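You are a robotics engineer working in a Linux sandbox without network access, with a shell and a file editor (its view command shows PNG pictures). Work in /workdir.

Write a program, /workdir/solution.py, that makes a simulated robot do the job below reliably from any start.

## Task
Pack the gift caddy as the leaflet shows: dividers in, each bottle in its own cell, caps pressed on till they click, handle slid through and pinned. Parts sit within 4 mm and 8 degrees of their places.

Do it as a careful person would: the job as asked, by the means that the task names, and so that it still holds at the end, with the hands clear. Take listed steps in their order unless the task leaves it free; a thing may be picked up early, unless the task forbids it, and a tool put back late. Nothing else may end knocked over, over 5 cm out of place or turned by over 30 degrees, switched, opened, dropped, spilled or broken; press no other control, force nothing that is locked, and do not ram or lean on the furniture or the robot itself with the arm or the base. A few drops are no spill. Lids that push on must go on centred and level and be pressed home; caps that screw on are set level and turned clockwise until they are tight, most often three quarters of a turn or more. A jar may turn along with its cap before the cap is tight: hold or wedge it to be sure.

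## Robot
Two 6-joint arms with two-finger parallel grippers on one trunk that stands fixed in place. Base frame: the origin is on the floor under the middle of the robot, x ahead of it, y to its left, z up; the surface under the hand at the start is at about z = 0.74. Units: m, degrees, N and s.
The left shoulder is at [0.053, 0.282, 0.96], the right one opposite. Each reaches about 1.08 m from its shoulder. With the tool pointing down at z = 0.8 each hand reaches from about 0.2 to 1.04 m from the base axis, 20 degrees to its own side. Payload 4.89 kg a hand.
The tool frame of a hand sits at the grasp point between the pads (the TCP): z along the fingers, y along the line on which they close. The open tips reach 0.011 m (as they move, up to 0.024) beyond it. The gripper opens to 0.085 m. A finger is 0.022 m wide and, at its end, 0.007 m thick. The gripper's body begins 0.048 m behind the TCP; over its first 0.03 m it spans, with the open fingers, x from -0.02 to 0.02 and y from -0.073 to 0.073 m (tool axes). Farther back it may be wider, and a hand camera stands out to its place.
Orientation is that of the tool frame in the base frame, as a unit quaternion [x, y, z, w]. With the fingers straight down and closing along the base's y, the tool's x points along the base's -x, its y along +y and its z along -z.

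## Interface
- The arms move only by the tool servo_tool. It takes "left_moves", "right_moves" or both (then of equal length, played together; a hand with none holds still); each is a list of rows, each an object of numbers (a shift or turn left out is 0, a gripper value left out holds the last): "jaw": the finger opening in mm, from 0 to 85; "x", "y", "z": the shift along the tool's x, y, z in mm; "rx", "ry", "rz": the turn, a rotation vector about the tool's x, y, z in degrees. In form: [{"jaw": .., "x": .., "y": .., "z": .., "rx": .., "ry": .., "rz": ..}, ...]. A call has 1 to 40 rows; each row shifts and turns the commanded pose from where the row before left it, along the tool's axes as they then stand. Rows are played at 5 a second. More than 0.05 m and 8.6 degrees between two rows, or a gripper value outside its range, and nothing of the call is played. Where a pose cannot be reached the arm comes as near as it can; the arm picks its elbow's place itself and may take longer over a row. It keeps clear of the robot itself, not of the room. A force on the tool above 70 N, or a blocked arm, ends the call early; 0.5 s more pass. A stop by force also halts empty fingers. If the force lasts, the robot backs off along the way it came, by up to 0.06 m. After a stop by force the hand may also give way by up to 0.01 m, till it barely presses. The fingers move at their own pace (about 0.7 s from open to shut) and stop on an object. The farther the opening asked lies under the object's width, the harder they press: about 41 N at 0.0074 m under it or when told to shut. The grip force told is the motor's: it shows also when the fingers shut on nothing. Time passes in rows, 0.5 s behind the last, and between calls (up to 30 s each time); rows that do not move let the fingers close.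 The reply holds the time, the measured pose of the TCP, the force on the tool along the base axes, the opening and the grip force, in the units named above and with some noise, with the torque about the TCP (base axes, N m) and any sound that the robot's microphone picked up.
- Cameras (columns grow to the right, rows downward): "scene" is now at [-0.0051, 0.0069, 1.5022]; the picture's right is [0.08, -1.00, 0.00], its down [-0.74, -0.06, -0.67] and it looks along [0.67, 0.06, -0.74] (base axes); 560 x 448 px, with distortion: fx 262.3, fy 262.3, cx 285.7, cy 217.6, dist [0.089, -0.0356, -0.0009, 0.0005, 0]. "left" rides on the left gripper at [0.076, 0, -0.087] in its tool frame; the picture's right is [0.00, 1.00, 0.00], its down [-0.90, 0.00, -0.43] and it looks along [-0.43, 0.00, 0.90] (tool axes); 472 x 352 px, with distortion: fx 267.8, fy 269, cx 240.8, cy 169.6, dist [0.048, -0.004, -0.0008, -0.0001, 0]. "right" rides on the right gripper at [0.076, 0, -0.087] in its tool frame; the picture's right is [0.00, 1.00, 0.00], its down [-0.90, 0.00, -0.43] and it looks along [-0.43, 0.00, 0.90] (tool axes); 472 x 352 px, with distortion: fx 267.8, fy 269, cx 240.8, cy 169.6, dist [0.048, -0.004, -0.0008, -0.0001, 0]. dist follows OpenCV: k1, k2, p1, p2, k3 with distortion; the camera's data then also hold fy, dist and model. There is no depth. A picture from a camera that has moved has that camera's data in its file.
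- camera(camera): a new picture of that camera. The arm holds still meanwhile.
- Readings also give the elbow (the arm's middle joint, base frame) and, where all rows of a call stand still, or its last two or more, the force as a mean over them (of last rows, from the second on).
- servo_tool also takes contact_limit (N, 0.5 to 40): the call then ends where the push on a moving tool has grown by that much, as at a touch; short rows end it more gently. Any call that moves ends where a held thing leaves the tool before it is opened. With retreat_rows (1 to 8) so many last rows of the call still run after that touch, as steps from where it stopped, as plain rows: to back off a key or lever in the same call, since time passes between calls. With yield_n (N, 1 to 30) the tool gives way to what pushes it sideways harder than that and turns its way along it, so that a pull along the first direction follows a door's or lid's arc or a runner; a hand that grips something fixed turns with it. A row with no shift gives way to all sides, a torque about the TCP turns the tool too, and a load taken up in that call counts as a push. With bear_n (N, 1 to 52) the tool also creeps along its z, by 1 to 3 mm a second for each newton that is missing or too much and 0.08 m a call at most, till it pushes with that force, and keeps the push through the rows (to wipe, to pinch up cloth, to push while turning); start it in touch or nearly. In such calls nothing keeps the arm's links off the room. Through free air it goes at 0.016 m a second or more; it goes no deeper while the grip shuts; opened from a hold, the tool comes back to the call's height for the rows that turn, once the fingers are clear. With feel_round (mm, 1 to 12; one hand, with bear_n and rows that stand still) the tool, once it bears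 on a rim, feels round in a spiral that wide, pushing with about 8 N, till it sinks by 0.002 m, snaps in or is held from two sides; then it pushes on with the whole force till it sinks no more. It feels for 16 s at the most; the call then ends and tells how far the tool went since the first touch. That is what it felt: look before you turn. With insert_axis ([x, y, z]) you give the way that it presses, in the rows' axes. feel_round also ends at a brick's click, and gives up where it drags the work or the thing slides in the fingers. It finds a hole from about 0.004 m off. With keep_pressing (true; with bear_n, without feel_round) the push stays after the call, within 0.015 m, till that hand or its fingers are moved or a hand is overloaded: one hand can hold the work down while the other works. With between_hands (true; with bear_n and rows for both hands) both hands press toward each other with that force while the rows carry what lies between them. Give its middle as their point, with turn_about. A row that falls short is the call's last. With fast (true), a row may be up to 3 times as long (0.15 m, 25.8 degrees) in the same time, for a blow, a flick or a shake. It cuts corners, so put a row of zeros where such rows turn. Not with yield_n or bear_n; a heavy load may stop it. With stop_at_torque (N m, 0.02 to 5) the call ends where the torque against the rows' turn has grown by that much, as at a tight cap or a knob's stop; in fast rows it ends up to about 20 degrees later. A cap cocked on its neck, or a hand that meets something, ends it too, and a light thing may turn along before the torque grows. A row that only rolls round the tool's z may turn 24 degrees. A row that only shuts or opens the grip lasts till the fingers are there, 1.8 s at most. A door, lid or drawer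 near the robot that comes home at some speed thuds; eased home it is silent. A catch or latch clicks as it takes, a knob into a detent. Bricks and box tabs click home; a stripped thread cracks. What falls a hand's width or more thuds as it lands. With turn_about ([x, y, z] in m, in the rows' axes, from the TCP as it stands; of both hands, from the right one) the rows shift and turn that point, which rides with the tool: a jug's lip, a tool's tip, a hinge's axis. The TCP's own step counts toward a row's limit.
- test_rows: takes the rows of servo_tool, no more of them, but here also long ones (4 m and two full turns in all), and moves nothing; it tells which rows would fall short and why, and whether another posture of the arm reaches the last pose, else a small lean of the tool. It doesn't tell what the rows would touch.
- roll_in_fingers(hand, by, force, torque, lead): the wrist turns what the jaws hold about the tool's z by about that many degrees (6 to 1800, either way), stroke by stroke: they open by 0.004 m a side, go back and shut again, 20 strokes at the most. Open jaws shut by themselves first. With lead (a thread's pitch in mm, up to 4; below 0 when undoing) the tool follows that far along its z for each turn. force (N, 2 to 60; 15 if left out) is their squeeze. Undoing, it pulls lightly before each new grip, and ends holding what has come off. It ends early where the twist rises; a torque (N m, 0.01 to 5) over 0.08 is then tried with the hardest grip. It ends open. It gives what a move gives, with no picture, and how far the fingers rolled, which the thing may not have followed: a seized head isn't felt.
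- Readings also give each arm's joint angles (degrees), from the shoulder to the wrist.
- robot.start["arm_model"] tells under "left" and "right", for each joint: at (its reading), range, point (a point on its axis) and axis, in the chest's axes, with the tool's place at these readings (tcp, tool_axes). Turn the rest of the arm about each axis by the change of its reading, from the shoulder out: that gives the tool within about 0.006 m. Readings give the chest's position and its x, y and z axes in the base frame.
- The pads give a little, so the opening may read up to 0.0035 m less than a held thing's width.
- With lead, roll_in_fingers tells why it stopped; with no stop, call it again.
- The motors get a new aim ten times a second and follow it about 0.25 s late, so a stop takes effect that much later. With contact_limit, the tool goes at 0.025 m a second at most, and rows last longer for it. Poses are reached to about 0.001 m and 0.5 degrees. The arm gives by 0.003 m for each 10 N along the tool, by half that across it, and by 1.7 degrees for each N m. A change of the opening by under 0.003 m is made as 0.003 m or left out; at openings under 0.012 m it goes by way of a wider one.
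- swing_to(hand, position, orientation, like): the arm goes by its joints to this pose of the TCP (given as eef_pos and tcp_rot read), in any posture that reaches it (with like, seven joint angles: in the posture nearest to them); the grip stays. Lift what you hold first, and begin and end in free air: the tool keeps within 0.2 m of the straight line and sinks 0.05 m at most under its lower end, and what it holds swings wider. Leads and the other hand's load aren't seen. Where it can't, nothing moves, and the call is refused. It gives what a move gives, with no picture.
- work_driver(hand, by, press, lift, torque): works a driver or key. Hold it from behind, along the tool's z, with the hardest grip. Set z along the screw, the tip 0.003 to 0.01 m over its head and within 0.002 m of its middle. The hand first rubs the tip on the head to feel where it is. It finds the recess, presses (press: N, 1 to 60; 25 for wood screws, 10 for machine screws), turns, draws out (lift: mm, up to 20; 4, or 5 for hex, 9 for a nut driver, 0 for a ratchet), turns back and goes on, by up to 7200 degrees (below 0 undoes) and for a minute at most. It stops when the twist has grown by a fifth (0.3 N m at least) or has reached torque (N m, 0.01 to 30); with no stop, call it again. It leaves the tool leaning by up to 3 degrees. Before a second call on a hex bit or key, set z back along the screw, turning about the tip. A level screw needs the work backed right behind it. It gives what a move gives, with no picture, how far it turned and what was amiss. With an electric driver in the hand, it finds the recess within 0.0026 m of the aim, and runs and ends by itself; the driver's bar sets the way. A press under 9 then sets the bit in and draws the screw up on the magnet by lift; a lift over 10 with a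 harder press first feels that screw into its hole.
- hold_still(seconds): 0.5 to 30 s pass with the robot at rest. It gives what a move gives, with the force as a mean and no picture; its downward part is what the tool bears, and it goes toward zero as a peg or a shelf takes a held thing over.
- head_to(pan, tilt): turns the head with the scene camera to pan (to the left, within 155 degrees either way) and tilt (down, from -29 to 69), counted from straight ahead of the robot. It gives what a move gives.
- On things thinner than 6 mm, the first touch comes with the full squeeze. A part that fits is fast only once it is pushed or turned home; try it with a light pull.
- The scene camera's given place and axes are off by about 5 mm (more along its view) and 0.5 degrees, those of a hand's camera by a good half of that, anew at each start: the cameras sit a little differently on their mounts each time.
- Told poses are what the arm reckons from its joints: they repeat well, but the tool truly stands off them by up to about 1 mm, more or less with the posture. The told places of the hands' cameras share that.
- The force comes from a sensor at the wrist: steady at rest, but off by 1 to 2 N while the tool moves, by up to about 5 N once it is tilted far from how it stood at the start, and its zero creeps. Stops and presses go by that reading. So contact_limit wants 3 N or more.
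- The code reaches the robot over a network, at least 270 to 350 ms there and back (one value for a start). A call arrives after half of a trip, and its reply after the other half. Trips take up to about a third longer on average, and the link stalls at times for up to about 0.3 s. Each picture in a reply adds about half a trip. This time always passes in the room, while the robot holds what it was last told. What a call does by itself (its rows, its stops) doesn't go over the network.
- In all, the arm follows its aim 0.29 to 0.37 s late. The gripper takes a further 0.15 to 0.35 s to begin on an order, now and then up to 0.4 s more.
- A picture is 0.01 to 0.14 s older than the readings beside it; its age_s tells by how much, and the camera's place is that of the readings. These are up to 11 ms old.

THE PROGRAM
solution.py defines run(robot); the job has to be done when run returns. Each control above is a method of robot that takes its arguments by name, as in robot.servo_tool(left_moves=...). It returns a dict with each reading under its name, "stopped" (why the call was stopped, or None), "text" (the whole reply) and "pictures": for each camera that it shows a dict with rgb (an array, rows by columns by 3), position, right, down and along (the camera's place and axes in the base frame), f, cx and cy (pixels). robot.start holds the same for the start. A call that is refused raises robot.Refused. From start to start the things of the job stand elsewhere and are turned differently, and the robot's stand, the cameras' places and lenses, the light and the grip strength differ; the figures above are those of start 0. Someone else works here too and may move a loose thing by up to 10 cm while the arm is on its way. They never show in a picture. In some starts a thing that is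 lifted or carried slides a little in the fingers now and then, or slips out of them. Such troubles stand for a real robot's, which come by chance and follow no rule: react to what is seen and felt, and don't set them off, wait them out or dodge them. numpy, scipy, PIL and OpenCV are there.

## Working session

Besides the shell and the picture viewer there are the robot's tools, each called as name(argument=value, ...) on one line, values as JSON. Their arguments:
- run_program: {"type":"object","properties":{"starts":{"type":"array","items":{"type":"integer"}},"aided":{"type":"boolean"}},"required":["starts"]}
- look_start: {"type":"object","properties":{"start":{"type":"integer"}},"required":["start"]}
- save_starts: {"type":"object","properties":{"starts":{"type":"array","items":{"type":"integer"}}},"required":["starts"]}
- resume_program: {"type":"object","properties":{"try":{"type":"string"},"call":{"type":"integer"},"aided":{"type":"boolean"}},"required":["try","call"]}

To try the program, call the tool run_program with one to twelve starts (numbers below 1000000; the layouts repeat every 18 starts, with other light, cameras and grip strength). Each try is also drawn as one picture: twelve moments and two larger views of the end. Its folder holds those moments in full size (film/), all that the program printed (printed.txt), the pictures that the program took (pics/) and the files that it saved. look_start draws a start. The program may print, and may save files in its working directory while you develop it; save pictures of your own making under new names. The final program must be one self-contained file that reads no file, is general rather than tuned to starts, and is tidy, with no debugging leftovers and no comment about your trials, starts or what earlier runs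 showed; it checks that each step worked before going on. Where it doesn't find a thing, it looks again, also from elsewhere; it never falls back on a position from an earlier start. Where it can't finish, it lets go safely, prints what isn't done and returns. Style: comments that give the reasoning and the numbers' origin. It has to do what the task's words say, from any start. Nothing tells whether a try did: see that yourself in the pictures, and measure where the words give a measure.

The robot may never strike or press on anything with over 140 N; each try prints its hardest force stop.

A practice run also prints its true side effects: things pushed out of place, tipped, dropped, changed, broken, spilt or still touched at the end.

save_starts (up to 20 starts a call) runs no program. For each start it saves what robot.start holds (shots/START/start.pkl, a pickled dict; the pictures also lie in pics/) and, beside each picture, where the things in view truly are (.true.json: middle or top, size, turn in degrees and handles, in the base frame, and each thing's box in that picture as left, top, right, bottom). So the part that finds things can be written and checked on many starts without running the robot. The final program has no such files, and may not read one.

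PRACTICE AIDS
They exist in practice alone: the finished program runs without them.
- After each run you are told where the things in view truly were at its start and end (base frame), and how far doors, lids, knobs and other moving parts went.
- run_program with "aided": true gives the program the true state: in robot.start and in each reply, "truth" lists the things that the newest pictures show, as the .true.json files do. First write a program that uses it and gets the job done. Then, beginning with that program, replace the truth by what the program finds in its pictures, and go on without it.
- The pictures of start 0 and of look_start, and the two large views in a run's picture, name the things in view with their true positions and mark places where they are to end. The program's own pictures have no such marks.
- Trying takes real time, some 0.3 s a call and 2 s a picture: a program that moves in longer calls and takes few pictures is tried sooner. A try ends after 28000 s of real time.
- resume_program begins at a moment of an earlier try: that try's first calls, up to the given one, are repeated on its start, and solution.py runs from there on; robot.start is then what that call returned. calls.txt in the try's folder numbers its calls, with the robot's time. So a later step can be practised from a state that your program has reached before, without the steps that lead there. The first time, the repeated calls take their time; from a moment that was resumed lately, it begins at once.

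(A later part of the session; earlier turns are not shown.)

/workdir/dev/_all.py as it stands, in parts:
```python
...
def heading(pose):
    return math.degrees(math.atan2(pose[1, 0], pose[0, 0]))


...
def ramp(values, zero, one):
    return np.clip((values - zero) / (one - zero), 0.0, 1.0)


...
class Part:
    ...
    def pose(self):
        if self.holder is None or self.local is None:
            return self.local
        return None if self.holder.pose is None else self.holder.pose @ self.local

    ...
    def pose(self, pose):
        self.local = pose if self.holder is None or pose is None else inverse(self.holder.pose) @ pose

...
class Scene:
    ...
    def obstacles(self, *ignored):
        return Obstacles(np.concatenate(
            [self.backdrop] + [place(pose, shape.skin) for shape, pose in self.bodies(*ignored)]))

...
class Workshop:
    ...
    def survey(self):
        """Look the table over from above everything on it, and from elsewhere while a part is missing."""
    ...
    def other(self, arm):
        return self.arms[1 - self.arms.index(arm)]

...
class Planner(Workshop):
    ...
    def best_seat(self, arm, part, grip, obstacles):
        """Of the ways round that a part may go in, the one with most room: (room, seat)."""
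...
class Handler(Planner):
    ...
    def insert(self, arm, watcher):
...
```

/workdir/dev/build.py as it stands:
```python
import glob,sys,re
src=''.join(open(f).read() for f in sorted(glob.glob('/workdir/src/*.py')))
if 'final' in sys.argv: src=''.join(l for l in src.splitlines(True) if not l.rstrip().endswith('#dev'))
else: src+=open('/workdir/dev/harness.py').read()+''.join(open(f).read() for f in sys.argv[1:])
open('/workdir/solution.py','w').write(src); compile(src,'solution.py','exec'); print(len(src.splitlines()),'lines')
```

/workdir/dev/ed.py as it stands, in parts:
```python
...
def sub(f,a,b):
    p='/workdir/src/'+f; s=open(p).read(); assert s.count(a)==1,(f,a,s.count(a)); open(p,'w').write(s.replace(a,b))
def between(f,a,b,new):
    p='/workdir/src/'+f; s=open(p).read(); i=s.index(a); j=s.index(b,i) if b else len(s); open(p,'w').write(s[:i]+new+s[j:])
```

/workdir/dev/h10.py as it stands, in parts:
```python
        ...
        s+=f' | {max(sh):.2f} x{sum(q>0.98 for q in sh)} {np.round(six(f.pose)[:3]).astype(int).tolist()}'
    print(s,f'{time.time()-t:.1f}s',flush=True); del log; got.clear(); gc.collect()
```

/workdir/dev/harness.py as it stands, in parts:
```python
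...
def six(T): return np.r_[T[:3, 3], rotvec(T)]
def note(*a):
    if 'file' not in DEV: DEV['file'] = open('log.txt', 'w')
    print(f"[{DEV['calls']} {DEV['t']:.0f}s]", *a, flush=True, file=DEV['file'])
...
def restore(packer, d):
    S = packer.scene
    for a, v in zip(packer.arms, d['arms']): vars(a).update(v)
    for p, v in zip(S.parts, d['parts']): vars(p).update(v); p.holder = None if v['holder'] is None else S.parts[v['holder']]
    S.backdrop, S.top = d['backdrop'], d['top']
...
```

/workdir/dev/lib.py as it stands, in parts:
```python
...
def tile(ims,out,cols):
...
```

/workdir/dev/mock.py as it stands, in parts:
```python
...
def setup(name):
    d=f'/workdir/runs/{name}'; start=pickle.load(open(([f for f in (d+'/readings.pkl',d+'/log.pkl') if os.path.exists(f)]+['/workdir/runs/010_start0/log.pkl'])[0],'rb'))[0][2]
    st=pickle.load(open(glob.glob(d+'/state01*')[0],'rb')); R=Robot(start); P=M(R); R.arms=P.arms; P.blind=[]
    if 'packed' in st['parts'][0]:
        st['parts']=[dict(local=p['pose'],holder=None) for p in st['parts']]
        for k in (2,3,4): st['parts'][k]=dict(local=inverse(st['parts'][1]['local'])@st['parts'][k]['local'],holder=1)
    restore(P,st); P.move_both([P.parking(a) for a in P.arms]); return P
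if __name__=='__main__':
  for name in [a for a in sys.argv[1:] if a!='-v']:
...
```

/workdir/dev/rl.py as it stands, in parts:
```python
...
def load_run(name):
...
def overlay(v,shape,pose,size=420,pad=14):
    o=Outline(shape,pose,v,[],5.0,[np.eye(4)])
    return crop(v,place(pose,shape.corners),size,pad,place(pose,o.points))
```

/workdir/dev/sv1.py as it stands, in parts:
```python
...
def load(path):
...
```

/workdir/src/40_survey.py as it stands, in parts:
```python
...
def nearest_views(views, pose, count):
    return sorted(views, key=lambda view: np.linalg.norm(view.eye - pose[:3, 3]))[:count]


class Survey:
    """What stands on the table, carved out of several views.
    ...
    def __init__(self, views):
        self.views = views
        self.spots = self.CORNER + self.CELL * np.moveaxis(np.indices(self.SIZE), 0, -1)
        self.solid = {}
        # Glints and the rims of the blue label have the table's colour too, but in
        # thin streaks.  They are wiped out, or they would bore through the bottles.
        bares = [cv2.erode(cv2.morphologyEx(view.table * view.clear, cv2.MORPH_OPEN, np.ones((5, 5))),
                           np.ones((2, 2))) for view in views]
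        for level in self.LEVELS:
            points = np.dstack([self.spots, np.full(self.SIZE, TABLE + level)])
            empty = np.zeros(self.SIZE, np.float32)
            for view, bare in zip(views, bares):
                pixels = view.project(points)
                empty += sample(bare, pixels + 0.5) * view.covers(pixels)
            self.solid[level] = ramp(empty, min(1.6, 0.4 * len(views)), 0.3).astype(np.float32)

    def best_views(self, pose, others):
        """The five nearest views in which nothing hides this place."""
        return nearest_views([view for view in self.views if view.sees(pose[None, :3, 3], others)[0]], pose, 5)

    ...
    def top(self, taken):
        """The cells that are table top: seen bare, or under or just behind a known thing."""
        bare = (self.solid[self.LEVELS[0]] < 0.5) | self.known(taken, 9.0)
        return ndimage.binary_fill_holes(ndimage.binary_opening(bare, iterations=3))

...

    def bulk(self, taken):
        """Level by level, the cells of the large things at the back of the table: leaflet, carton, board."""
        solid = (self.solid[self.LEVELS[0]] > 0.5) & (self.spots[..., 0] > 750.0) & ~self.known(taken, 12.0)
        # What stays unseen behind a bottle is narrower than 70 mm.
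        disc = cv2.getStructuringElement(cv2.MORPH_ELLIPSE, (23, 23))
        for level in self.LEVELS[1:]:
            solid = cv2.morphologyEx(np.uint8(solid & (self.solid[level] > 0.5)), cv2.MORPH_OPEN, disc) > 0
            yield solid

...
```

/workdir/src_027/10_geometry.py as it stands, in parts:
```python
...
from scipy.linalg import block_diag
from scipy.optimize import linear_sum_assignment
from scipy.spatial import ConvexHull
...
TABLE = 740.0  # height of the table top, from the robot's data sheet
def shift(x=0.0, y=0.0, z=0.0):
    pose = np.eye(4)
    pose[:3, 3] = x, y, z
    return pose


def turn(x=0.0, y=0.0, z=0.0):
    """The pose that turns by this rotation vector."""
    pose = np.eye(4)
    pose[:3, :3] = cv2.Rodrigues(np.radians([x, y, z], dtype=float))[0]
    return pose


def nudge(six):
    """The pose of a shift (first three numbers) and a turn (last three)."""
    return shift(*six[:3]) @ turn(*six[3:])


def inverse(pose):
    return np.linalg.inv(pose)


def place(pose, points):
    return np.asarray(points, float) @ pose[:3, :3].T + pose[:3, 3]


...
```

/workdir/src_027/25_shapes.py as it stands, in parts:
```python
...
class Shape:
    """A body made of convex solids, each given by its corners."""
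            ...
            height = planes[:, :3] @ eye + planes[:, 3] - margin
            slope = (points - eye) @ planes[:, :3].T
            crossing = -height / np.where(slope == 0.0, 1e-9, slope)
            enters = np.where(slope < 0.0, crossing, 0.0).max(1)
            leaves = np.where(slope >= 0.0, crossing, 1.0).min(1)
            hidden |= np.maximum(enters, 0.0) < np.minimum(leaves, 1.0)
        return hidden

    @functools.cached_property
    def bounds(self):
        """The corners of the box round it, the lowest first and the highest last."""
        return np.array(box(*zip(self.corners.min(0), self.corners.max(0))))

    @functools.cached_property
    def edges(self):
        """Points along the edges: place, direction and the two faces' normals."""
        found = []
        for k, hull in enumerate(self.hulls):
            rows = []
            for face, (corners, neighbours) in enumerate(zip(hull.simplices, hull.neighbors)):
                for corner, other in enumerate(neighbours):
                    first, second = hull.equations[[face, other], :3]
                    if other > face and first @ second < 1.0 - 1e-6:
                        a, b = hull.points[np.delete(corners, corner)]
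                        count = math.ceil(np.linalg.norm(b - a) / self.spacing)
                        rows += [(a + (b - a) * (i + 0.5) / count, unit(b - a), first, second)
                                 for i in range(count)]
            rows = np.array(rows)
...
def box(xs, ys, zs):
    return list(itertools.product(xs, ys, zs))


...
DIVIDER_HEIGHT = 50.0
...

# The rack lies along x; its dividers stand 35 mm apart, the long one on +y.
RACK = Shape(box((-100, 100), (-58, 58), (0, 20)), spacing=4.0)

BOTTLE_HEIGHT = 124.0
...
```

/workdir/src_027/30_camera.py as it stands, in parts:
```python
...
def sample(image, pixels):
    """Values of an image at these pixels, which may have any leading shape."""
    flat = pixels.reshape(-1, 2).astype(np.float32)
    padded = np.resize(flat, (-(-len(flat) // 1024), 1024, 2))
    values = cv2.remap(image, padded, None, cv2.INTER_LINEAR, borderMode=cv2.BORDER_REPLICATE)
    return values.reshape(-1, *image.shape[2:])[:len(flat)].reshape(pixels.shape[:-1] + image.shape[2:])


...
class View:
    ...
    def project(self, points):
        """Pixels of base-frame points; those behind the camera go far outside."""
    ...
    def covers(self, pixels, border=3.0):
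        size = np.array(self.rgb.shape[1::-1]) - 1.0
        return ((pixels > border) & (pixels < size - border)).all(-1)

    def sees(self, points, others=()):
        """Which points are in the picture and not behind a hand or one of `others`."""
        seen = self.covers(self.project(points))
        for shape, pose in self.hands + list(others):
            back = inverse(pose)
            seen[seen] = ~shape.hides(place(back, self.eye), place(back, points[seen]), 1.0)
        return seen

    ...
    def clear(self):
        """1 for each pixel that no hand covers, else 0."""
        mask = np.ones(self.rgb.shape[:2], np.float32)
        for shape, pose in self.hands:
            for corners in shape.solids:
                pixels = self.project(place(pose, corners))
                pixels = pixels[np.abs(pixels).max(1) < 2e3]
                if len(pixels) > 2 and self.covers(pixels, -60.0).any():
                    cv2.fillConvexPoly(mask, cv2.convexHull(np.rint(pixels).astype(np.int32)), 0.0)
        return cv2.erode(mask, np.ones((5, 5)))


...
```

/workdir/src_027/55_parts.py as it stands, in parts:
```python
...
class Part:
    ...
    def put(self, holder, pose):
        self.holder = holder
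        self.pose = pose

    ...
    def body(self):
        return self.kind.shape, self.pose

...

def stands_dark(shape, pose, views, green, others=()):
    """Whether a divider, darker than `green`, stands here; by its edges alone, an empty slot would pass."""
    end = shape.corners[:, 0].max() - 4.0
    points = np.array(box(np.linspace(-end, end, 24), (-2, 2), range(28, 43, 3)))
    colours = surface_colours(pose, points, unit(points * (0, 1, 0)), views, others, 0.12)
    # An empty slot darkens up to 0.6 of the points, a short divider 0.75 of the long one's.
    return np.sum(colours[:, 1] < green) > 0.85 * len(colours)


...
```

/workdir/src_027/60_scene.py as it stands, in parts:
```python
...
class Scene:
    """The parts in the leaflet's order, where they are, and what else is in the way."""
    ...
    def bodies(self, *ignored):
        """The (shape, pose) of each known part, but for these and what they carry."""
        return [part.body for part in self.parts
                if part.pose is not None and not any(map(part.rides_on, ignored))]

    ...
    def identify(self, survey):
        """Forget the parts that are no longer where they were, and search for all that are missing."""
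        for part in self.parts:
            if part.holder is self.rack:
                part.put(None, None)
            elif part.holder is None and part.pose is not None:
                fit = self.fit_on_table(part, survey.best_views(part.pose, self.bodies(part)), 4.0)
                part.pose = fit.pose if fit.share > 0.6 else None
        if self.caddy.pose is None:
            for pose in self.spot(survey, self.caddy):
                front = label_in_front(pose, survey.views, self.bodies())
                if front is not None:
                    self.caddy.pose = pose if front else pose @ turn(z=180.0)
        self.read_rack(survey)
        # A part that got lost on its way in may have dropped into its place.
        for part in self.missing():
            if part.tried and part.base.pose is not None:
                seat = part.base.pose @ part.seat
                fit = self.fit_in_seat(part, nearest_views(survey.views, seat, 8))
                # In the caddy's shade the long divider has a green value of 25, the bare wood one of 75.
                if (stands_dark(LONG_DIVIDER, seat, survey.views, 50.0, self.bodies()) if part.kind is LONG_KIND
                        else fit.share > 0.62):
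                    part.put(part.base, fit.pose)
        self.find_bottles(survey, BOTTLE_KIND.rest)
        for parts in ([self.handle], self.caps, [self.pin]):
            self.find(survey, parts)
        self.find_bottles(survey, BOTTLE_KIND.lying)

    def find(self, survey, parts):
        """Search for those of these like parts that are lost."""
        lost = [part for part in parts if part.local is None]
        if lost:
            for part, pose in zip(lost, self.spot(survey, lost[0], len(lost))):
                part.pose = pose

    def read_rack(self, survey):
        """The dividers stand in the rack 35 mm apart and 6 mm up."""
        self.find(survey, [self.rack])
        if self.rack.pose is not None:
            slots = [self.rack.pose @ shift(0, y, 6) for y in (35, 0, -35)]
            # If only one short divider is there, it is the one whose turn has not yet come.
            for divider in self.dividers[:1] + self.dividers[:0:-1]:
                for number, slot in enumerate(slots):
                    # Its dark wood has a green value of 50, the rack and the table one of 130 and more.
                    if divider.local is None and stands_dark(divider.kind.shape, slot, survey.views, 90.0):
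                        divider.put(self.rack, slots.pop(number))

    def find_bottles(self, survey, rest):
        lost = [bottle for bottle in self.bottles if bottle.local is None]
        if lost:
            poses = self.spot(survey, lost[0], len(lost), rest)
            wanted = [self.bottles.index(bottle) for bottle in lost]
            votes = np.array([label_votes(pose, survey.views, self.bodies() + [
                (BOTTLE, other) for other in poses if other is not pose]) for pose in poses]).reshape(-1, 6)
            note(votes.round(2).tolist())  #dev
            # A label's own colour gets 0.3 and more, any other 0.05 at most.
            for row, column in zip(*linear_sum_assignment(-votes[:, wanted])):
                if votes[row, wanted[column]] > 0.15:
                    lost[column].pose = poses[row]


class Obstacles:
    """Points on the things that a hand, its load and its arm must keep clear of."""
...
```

View /workdir/pics/a.png

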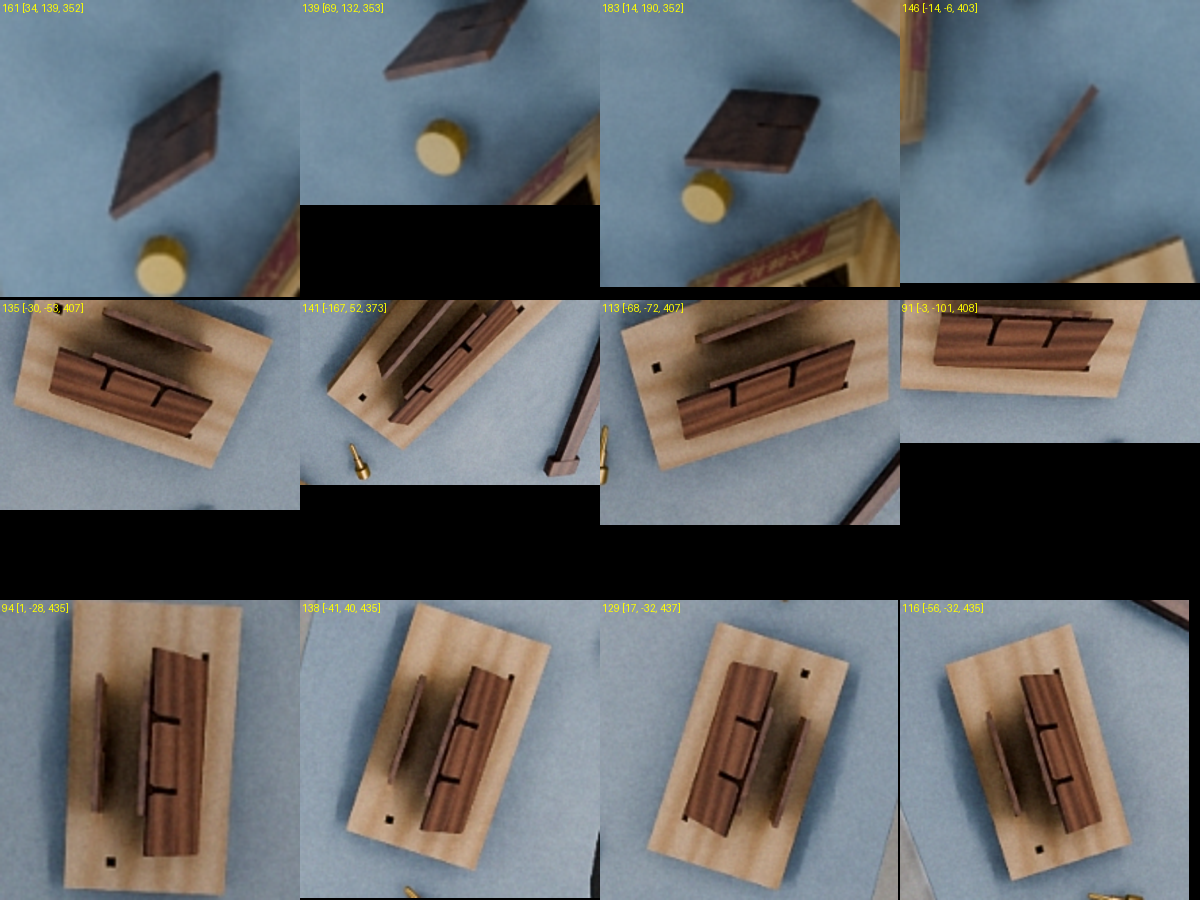

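```bash
cd /workdir/dev && cat > m4.py <<'E'
from mock import *
for d in sorted(glob.glob('/workdir/runs/02[27]_start*')):
    name=d.split('/')[-1]; fs=glob.glob(d+'/state02*')
    if not fs: continue
    P=setup(name); restore(P,pickle.load(open(fs[0],'rb'))); S=P.scene
    print(name,S.caddy.pose[:2,3].round(),round(heading(S.caddy.pose)),[[round(P.best_seat(a,p,p.kind.grips[0],S.obstacles(p))[0],1) for p in S.dividers] for a in P.arms])
E
python3 m4.py | sed 's/np.float64//g'; cat > h14.py <<'E'
from rl import *
ims=[]
for run,ks in (('027_start84',(161,183,146)),('027_start88',(135,94,141))):
    log,views,st=load_run(run)
    for k in ks:
        v=views[k]; r,g,b=np.moveaxis(np.log(cv2.GaussianBlur(v.colour,(0,0),0.7)+5.0),-1,0)
        dark=ramp(g,np.log(125),np.log(105))*ramp(r-g,-0.02,0.06)*ramp(r+b-2*g,-0.08,0.02)
        ims+=[cv2.resize(x,None,fx=.66,fy=.66,interpolation=cv2.INTER_AREA) for x in (v.rgb,np.uint8(np.dstack([dark*255]*3)))]
    del log,views
tile(ims,'/workdir/pics/a.png',4)
E
python3 h14.py
```

```text
022_start68 [612. 150.] -120 [[(7.4), (4.2), (4.2)], [(7.4), (4.2), (4.2)]]
022_start70 [656. 105.] -90 [[(7.4), (4.2), (4.2)], [(7.4), (4.2), (4.2)]]
022_start71 [606. 220.] -60 [[(7.4), (4.2), (4.2)], [(7.4), (4.2), (3.2)]]
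022_start72 [535. 195.] -90 [[(7.4), (4.2), (4.2)], [(7.4), (4.2), (4.2)]]
022_start73 [580. 181.] -90 [[(7.4), (4.2), (4.2)], [(7.4), (4.2), (4.2)]]
022_start74 [535.  91.] -165 [[(7.4), (4.2), (4.2)], [(7.4), (4.2), (4.2)]]
022_start75 [625. -45.] -30 [[(7.4), (4.2), (4.2)], [(7.4), (4.2), (4.2)]]
022_start76 [718. 100.] -33 [[(7.4), (4.2), (4.2)], [(7.4), (4.2), (3.9)]]
022_start77 [551. 180.] -135 [[(7.4), (4.2), (4.2)], [(7.4), (4.2), (4.2)]]
022_start78 [668.  62.] -15 [[(7.4), (4.2), (4.2)], [(7.4), (4.2), (4.2)]]
022_start79 [701. -60.] -15 [[(7.4), (4.2), (4.2)], [(7.4), (4.2), (4.2)]]
027_start80 [625. 151.] -30 [[(7.4), (4.2), (4.2)], [(7.4), (4.2), (4.2)]]
027_start81 [715.  30.] -15 [[(7.4), (4.2), (4.2)], [(7.4), (4.2), (4.2)]]
027_start82 [700.  60.] -90 [[(7.4), (4.2), (4.2)], [(7.4), (4.2), (4.2)]]
027_start83 [ 549. -210.] -90 [[(7.4), (4.2), (4.2)], [(7.4), (4.2), (4.2)]]
027_start84 [595. 150.] -120 [[(7.4), (4.2), (4.2)], [(7.4), (4.2), (4.2)]]
027_start85 [611. 150.] -120 [[(7.4), (4.2), (4.2)], [(7.4), (4.2), (4.2)]]
027_start86 [611. 150.] -120 [[(7.4), (4.2), (4.2)], [(7.4), (4.2), (4.2)]]
027_start87 [639.  90.] -90 [[(7.4), (4.2), (4.2)], [(7.4), (4.2), (4.2)]]
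027_start88 [656. 106.] -90 [[(7.4), (4.2), (4.2)], [(7.4), (4.2), (4.2)]]
027_start89 [607. 221.] -60 [[(7.4), (4.2), (4.2)], [(7.4), (4.2), (3.2)]]
027_start90 [535. 195.] -90 [[(7.4), (4.2), (4.2)], [(7.4), (4.2), (4.2)]]
027_start91 [580. 182.] -90 [[(7.4), (4.2), (4.2)], [(7.4), (4.2), (4.2)]]
```

View /workdir/pics/a.png

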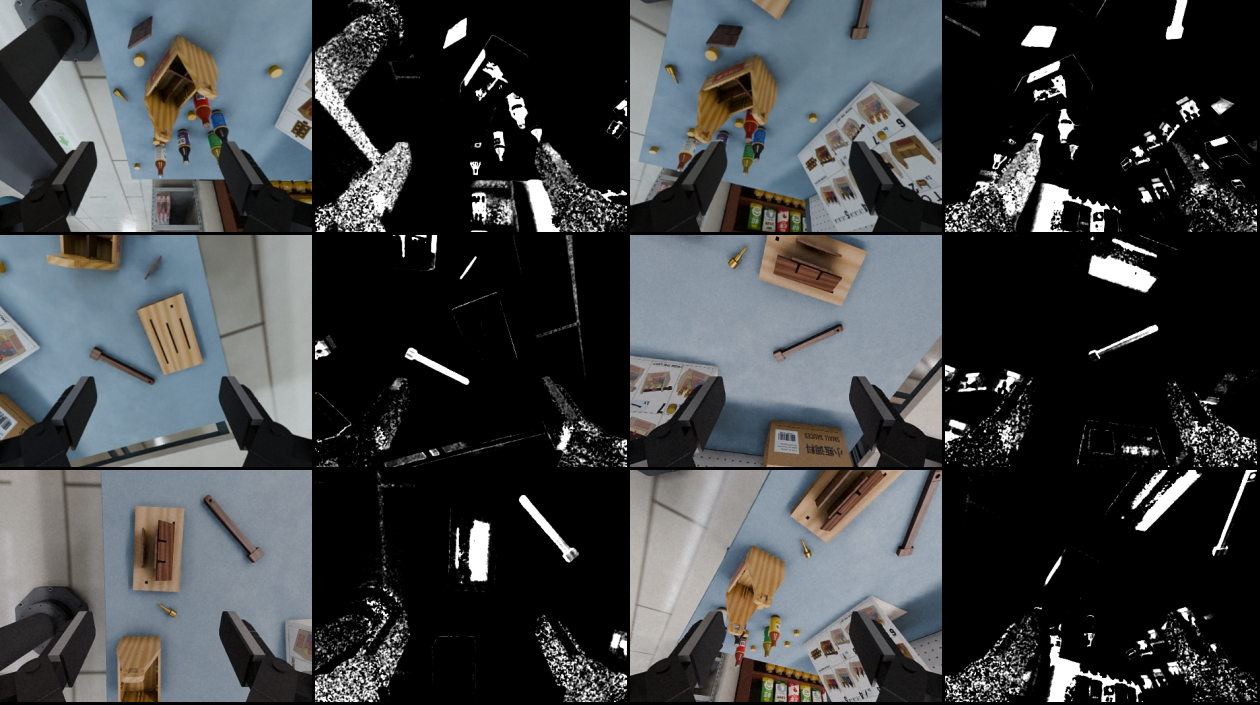

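```bash
cd /workdir && python3 - <<'E'
import sys; sys.path.insert(0,'dev')
from ed import *
sub('10_geometry.py','import linear_sum_assignment','import differential_evolution, linear_sum_assignment')
between('30_camera.py','''    @functools.cached_property
    def clear(self):''','''            for corners in shape.solids:''','''    @functools.cached_property
    def wood(self):
        """The same for the dividers' dark, reddish wood; the rack's is yellowish even in the shade."""
        red, green, blue = np.moveaxis(np.log(cv2.GaussianBlur(self.colour, (0, 0), 0.7) + 5.0), -1, 0)
        return (ramp(np.exp(green), 135.0, 115.0) * ramp(red - green, -0.02, 0.06)
                * ramp(red + blue - 2.0 * green, -0.1, 0.0)).astype(np.float32)

    def clear_of(self, others=()):
        """1 for each pixel that neither a hand nor one of `others` covers, else 0."""
        mask = np.ones(self.rgb.shape[:2], np.float32)
        for shape, pose in self.hands + list(others):
''')
sub('40_survey.py','view.table * view.clear,','view.table * view.clear_of(),')
sub('40_survey.py','''            points = np.dstack([self.spots, np.full(self.SIZE, TABLE + level)])
            empty = np.zeros(self.SIZE, np.float32)
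            for view, bare in zip(views, bares):
                pixels = view.project(points)
''','''            empty = np.zeros(self.SIZE, np.float32)
            for view, bare in zip(views, bares):
                pixels = view.project(self.layer(level))
''')
sub('40_survey.py','''    def best_views(self''','''    def layer(self, level):
        return np.dstack([self.spots, np.full(self.SIZE, TABLE + level)])

    def best_views(self''')
sub('40_survey.py','''    def bulk(self, taken):''','''    def plates(self, length, taken):
        """Middles, tilted in any way, at which a divider covers dark wood in all views and has none round it."""
        masks = [view.clear_of([body for body in taken if body[0] is not RACK]) for view in self.views]

        def wood(points):
            votes, count = 0.0, 1.0
            for view, mask in zip(self.views, masks):
                pixels = view.project(points)
                seen = sample(mask, pixels) * view.covers(pixels)
                votes, count = votes + seen * sample(view.wood, pixels), count + seen
            return (votes / count) ** 2

        # Probes lie 4 mm within its outline and 4 mm without.
        ring = np.array([point for point in box(np.linspace(-1, 1, 7), (0,), np.linspace(-1, 1, 5))
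                         if np.abs(point).max() == 1.0])
        probes = np.concatenate([ring * (length / 2 + out, 0, DIVIDER_HEIGHT / 2 + out) for out in (-4, 4)])
        weights = np.repeat((1.0, -0.5), len(ring)) / len(ring)

        def misfit(trials, volume):
            points = Rotation.from_rotvec(trials[3:].T).as_matrix() @ probes.T + trials[:3].T[..., None]
            return -ndimage.map_coordinates(volume, np.moveaxis(points, 1, 0) / self.CELL, order=1) @ weights

        # However it has fallen, it reaches down to the table or to the top of the rack.
        traces = ndimage.gaussian_filter((wood(self.layer(4.0)) + wood(self.layer(24.0))) * self.top(taken), 6.0)
        peaks = np.argwhere((traces == ndimage.maximum_filter(traces, 31)) & (traces > 0.03))
        for cell in sorted(map(tuple, peaks), key=lambda cell: -traces[cell])[:3]:
            corner = np.r_[self.spots[cell] - 120.0, TABLE - 9.0]
            volume = wood(corner + self.CELL * np.moveaxis(np.indices((80, 80, 54)), 0, -1))
            best = differential_evolution(misfit, [(60, 180), (60, 180), (10, 80)] + [(-2, 2)] * 3, (volume,),
                                          "rand1bin", 400, 25, tol=0.002, recombination=0.9, seed=0,
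                                          polish=False, updating="deferred", vectorized=True)
            note("  plate", round(traces[cell], 2), round(best.fun, 2), best.nit, corner + best.x[:3])  #dev
            yield nudge(np.r_[corner + best.x[:3], np.degrees(best.x[3:])])

    def bulk(self, taken):''')
sub('60_scene.py','''            if part.holder is self.rack:
                part.put(None, None)
''','''            if part.holder is self.rack:
                if part.pose is None or not stands_dark(*part.body, survey.views):
                    part.put(None, None)
''')
between('60_scene.py','    def read_rack(self, survey):','    def find_bottles','''    def read_rack(self, survey):
        """Search for the lost dividers: fallen, if the rack is known from before, and then in its slots."""
        # If only one short divider is there, it is the one whose turn has not yet come.
        lost = [divider for divider in self.dividers[:1] + self.dividers[:0:-1] if divider.local is None]
        if self.rack.pose is not None:
            for divider in lost:
                divider.pose = self.spot_fallen(survey, divider)
        self.find(survey, [self.rack])
        if self.rack.pose is not None:
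            for divider, slot in itertools.product(lost, SLOTS):
                free = all(other.local is not slot for other in self.dividers)
                if free and divider.local is None and stands_dark(divider.kind.shape, self.rack.pose @ slot, survey.views):
                    divider.holder, divider.local = self.rack, slot

    def spot_fallen(self, survey, divider):
        """Where a divider lies, leans or stands outside the rack's slots, or None."""
        for middle in survey.plates(np.ptp(divider.kind.shape.corners[:, 0]), self.bodies()):
            views = survey.best_views(middle, self.bodies(), 8)
            # Its outline is the same with the slots up or down.
            fit = max((self.fit(divider, views, (3, 3, 3, 6, 3, 3), middle,
                                middle @ turn(x=flip) @ shift(z=-DIVIDER_HEIGHT / 2)) for flip in (0, 180)),
                      key=lambda fit: fit.share)
            if fit.share > 0.7:
                return fit.pose
        return None

''')
sub('40_survey.py','''    def best_views(self, pose, others):
        """The five nearest views in which nothing hides this place."""
        return nearest_views([view for view in self.views if view.sees(pose[None, :3, 3], others)[0]], pose, 5)''','''    def best_views(self, pose, others, count=5):
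        """The nearest views in which nothing hides this place."""
        return nearest_views([view for view in self.views if view.sees(pose[None, :3, 3], others)[0]], pose, count)''')
sub('25_shapes.py','''# The rack lies along x; its dividers stand 35 mm apart, the long one on +y.
RACK = Shape(box((-100, 100), (-58, 58), (0, 20)), spacing=4.0)
''','''# The rack lies along x; its dividers stand 35 mm apart and 6 mm up.
RACK = Shape(box((-100, 100), (-58, 58), (0, 20)), spacing=4.0)
SLOTS = [shift(0, y, 6) for y in (35, 0, -35)]
''')
sub('55_parts.py','''def stands_dark(shape, pose, views, green, others=()):
    """Whether a divider, darker than `green`, stands here; by its edges alone, an empty slot would pass."""
''','''def stands_dark(shape, pose, views, green=90.0, others=()):
    """Whether a divider, darker than `green`, stands here; by its edges alone, an empty slot would pass.

    In the open its wood has a green value of 50, the rack and the table one of 130 and more.
    """
''')
E
cd dev; cat h12.py; cat > h15.py <<'E'
"""h15.py RUN STEP FIRSTCALL dividerIdx : fallen-divider search on one survey"""
from rl import *
def go(run,step,first,idx,out=None,loaded=None):
    log,views,_=loaded or load_run(run)
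    st=pickle.load(open(glob.glob(f'/workdir/runs/{run}/state{step:02d}*')[0],'rb')); S=Scene()
    for p,v in zip(S.parts,st['parts']): vars(p).update(v); p.holder=None if v['holder'] is None else S.parts[v['holder']]
    vs=[views[k] for k in sorted(views) if k>=first][:14]; sv=Survey(vs); d=S.parts[idx]; was=d.pose; d.put(None,None)
    _all.note=lambda *a:print(*a); _all.show=lambda part,fit:print('    fit',round(fit.share,2),fit.count,six(inverse(part.pose)@fit.pose))
    t=time.time(); pose=S.spot_fallen(sv,d)
    print(run,first,d.name,'->',None if pose is None else (place(pose,(0,0,25)),pose[2,:3],six(inverse(was)@pose)),f'{time.time()-t:.1f}s')
    if pose is not None and out is not None: out+=[overlay(v,d.kind.shape,pose,290) for v in sv.best_views(pose@shift(z=25),[],4)]
if __name__=='__main__':
    ims=[]; L=load_run(sys.argv[1])
    for first in sys.argv[3].split(','): go(sys.argv[1],int(sys.argv[2]),int(first),int(sys.argv[4]),ims,L)
    if ims: tile(ims,'/workdir/pics/a.png',4)
E
python3 h15.py 027_start84 4 119,142,164 4; python3 h15.py 027_start88 2 77,100,122 2
```

```text
"""h12.py RUN STEP FIRSTCALL lostIndex : identify on a later survey"""
from rl import *
import _all
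n,step,first=sys.argv[1],int(sys.argv[2]),int(sys.argv[3]); log,views,st=load_run(n)
st=pickle.load(open(glob.glob(f'/workdir/runs/{n}/state{step:02d}*')[0],'rb')); S=Scene()
for p,v in zip(S.parts,st['parts']): vars(p).update(v); p.holder=None if v['holder'] is None else S.parts[v['holder']]
lost=[S.parts[int(i)] for i in sys.argv[4:]]
for p in lost: p.put(None,None)
_all.note=lambda *a:print(*a)
S.identify(Survey([views[k] for k in sorted(views) if k>=first][:14]))
for p in lost: print(p.name,p.pose is not None and (p.pose[:3,3].round(1),p.pose[:3,2].round(2)))Traceback (most recent call last):
  File "/workdir/dev/h15.py", line 14, in <module>
    for first in sys.argv[3].split(','): go(sys.argv[1],int(sys.argv[2]),int(first),int(sys.argv[4]),ims,L)
                                         ~~^^^^^^^^^^^^^^^^^^^^^^^^^^^^^^^^^^^^^^^^^^^^^^^^^^^^^^^^^^^^^^^^
  File "/workdir/dev/h15.py", line 8, in go
    _all.note=lambda *a:print(*a); _all.show=lambda part,fit:print('    fit',round(fit.share,2),fit.count,six(inverse(part.pose)@fit.pose))
    ^^^^
NameError: name '_all' is not defined. Did you mean: 'all'?
Traceback (most recent call last):
  File "/workdir/dev/h15.py", line 14, in <module>
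    for first in sys.argv[3].split(','): go(sys.argv[1],int(sys.argv[2]),int(first),int(sys.argv[4]),ims,L)
                                         ~~^^^^^^^^^^^^^^^^^^^^^^^^^^^^^^^^^^^^^^^^^^^^^^^^^^^^^^^^^^^^^^^^
  File "/workdir/dev/h15.py", line 8, in go
    _all.note=lambda *a:print(*a); _all.show=lambda part,fit:print('    fit',round(fit.share,2),fit.count,six(inverse(part.pose)@fit.pose))
    ^^^^
NameError: name '_all' is not defined. Did you mean: 'all'?
```

```bash
cd /workdir/dev; sed -i 's/^from rl import \*$/from rl import *\nimport _all/' h15.py; python3 -c "import scipy;print(scipy.__version__)"; python3 h15.py 027_start84 4 119,142,164 4; python3 h15.py 027_start88 2 77,100,122 2
```

```text
1.16.1
  plate 0.14 -0.33 400 [516.63 265.25 789.5 ]
    fit 0.75 963 [-4.35 -0.45  1.22  0.05  0.34  0.15]
    fit 0.69 922 [-4.08  0.5  -1.25 -0.02 -0.35 -0.14]
027_start84 119 short divider -> (array([515.85, 264.25, 785.28]), array([ 1., -0., -0.]), array([-161.34,  -41.72,   39.39,  -46.45,  -81.29,  -46.06])) 1.5s
  plate 0.17 -0.42 400 [516.18 264.77 789.44]
    fit 0.74 1289 [ 4.87  0.16 -0.6   1.03  0.29  0.04]
    fit 0.78 1365 [ 4.91  0.71  0.59  1.   -0.28 -0.05]
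027_start84 142 short divider -> (array([515.84, 264.22, 784.64]), array([-1.,  0.,  0.]), array([-161.28,  -41.65,   38.56,  -91.12,   51.77,   91.5 ])) 1.6s
  plate 0.27 -0.4 337 [516.01 264.87 789.14]
    fit 0.76 910 [-3.67 -0.17  0.   -0.09 -0.46 -0.51]
    fit 0.7 834 [-4.24  0.16 -0.04  0.01  0.45  0.51]
027_start84 164 short divider -> (array([516.07, 264.73, 785.27]), array([ 1.  ,  0.  , -0.01]), array([-160.71,  -41.85,   39.4 ,  -45.97,  -81.58,  -45.98])) 1.3s
  plate 0.87 -0.63 349 [720.99 402.9  775.42]
    fit 0.83 1443 [-0.2  -0.18  2.54  3.37  1.62 -1.79]
    fit 0.67 1101 [ 1.8   3.08 -2.68  2.73 -2.47  1.83]
027_start88 77 long divider -> (array([718.14, 402.54, 776.35]), array([-0.01,  0.67,  0.75]), array([  -4.43,   -0.48,   11.72,    1.16,  -64.15, -167.95])) 1.6s
  plate 0.76 -0.59 293 [721.17 402.4  774.56]
    fit 0.87 1371 [-0.48 -0.87  2.95 -3.73  0.36 -0.45]
    fit 0.76 1122 [-0.19 -1.86 -3.56 -0.97 -0.22  0.44]
027_start88 100 long divider -> (array([718.76, 402.18, 776.34]), array([-0.  , -0.68,  0.74]), array([ -5.12,  -1.35,  11.92, -42.55,   0.1 ,   0.14])) 1.6s
  plate 0.85 -0.66 327 [720.7  402.06 777.59]
    fit 0.87 1700 [ 0.21  1.19 -0.3   5.7  -1.6   0.16]
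    fit 0.69 1239 [-1.21  3.34 -0.2   3.82  1.65 -0.29]
027_start88 122 long divider -> (array([719.99, 402.58, 776.44]), array([0.01, 0.71, 0.71]), array([  -4.88,   -3.35,   12.78,   -0.99,  -68.92, -166.18])) 1.7s
```

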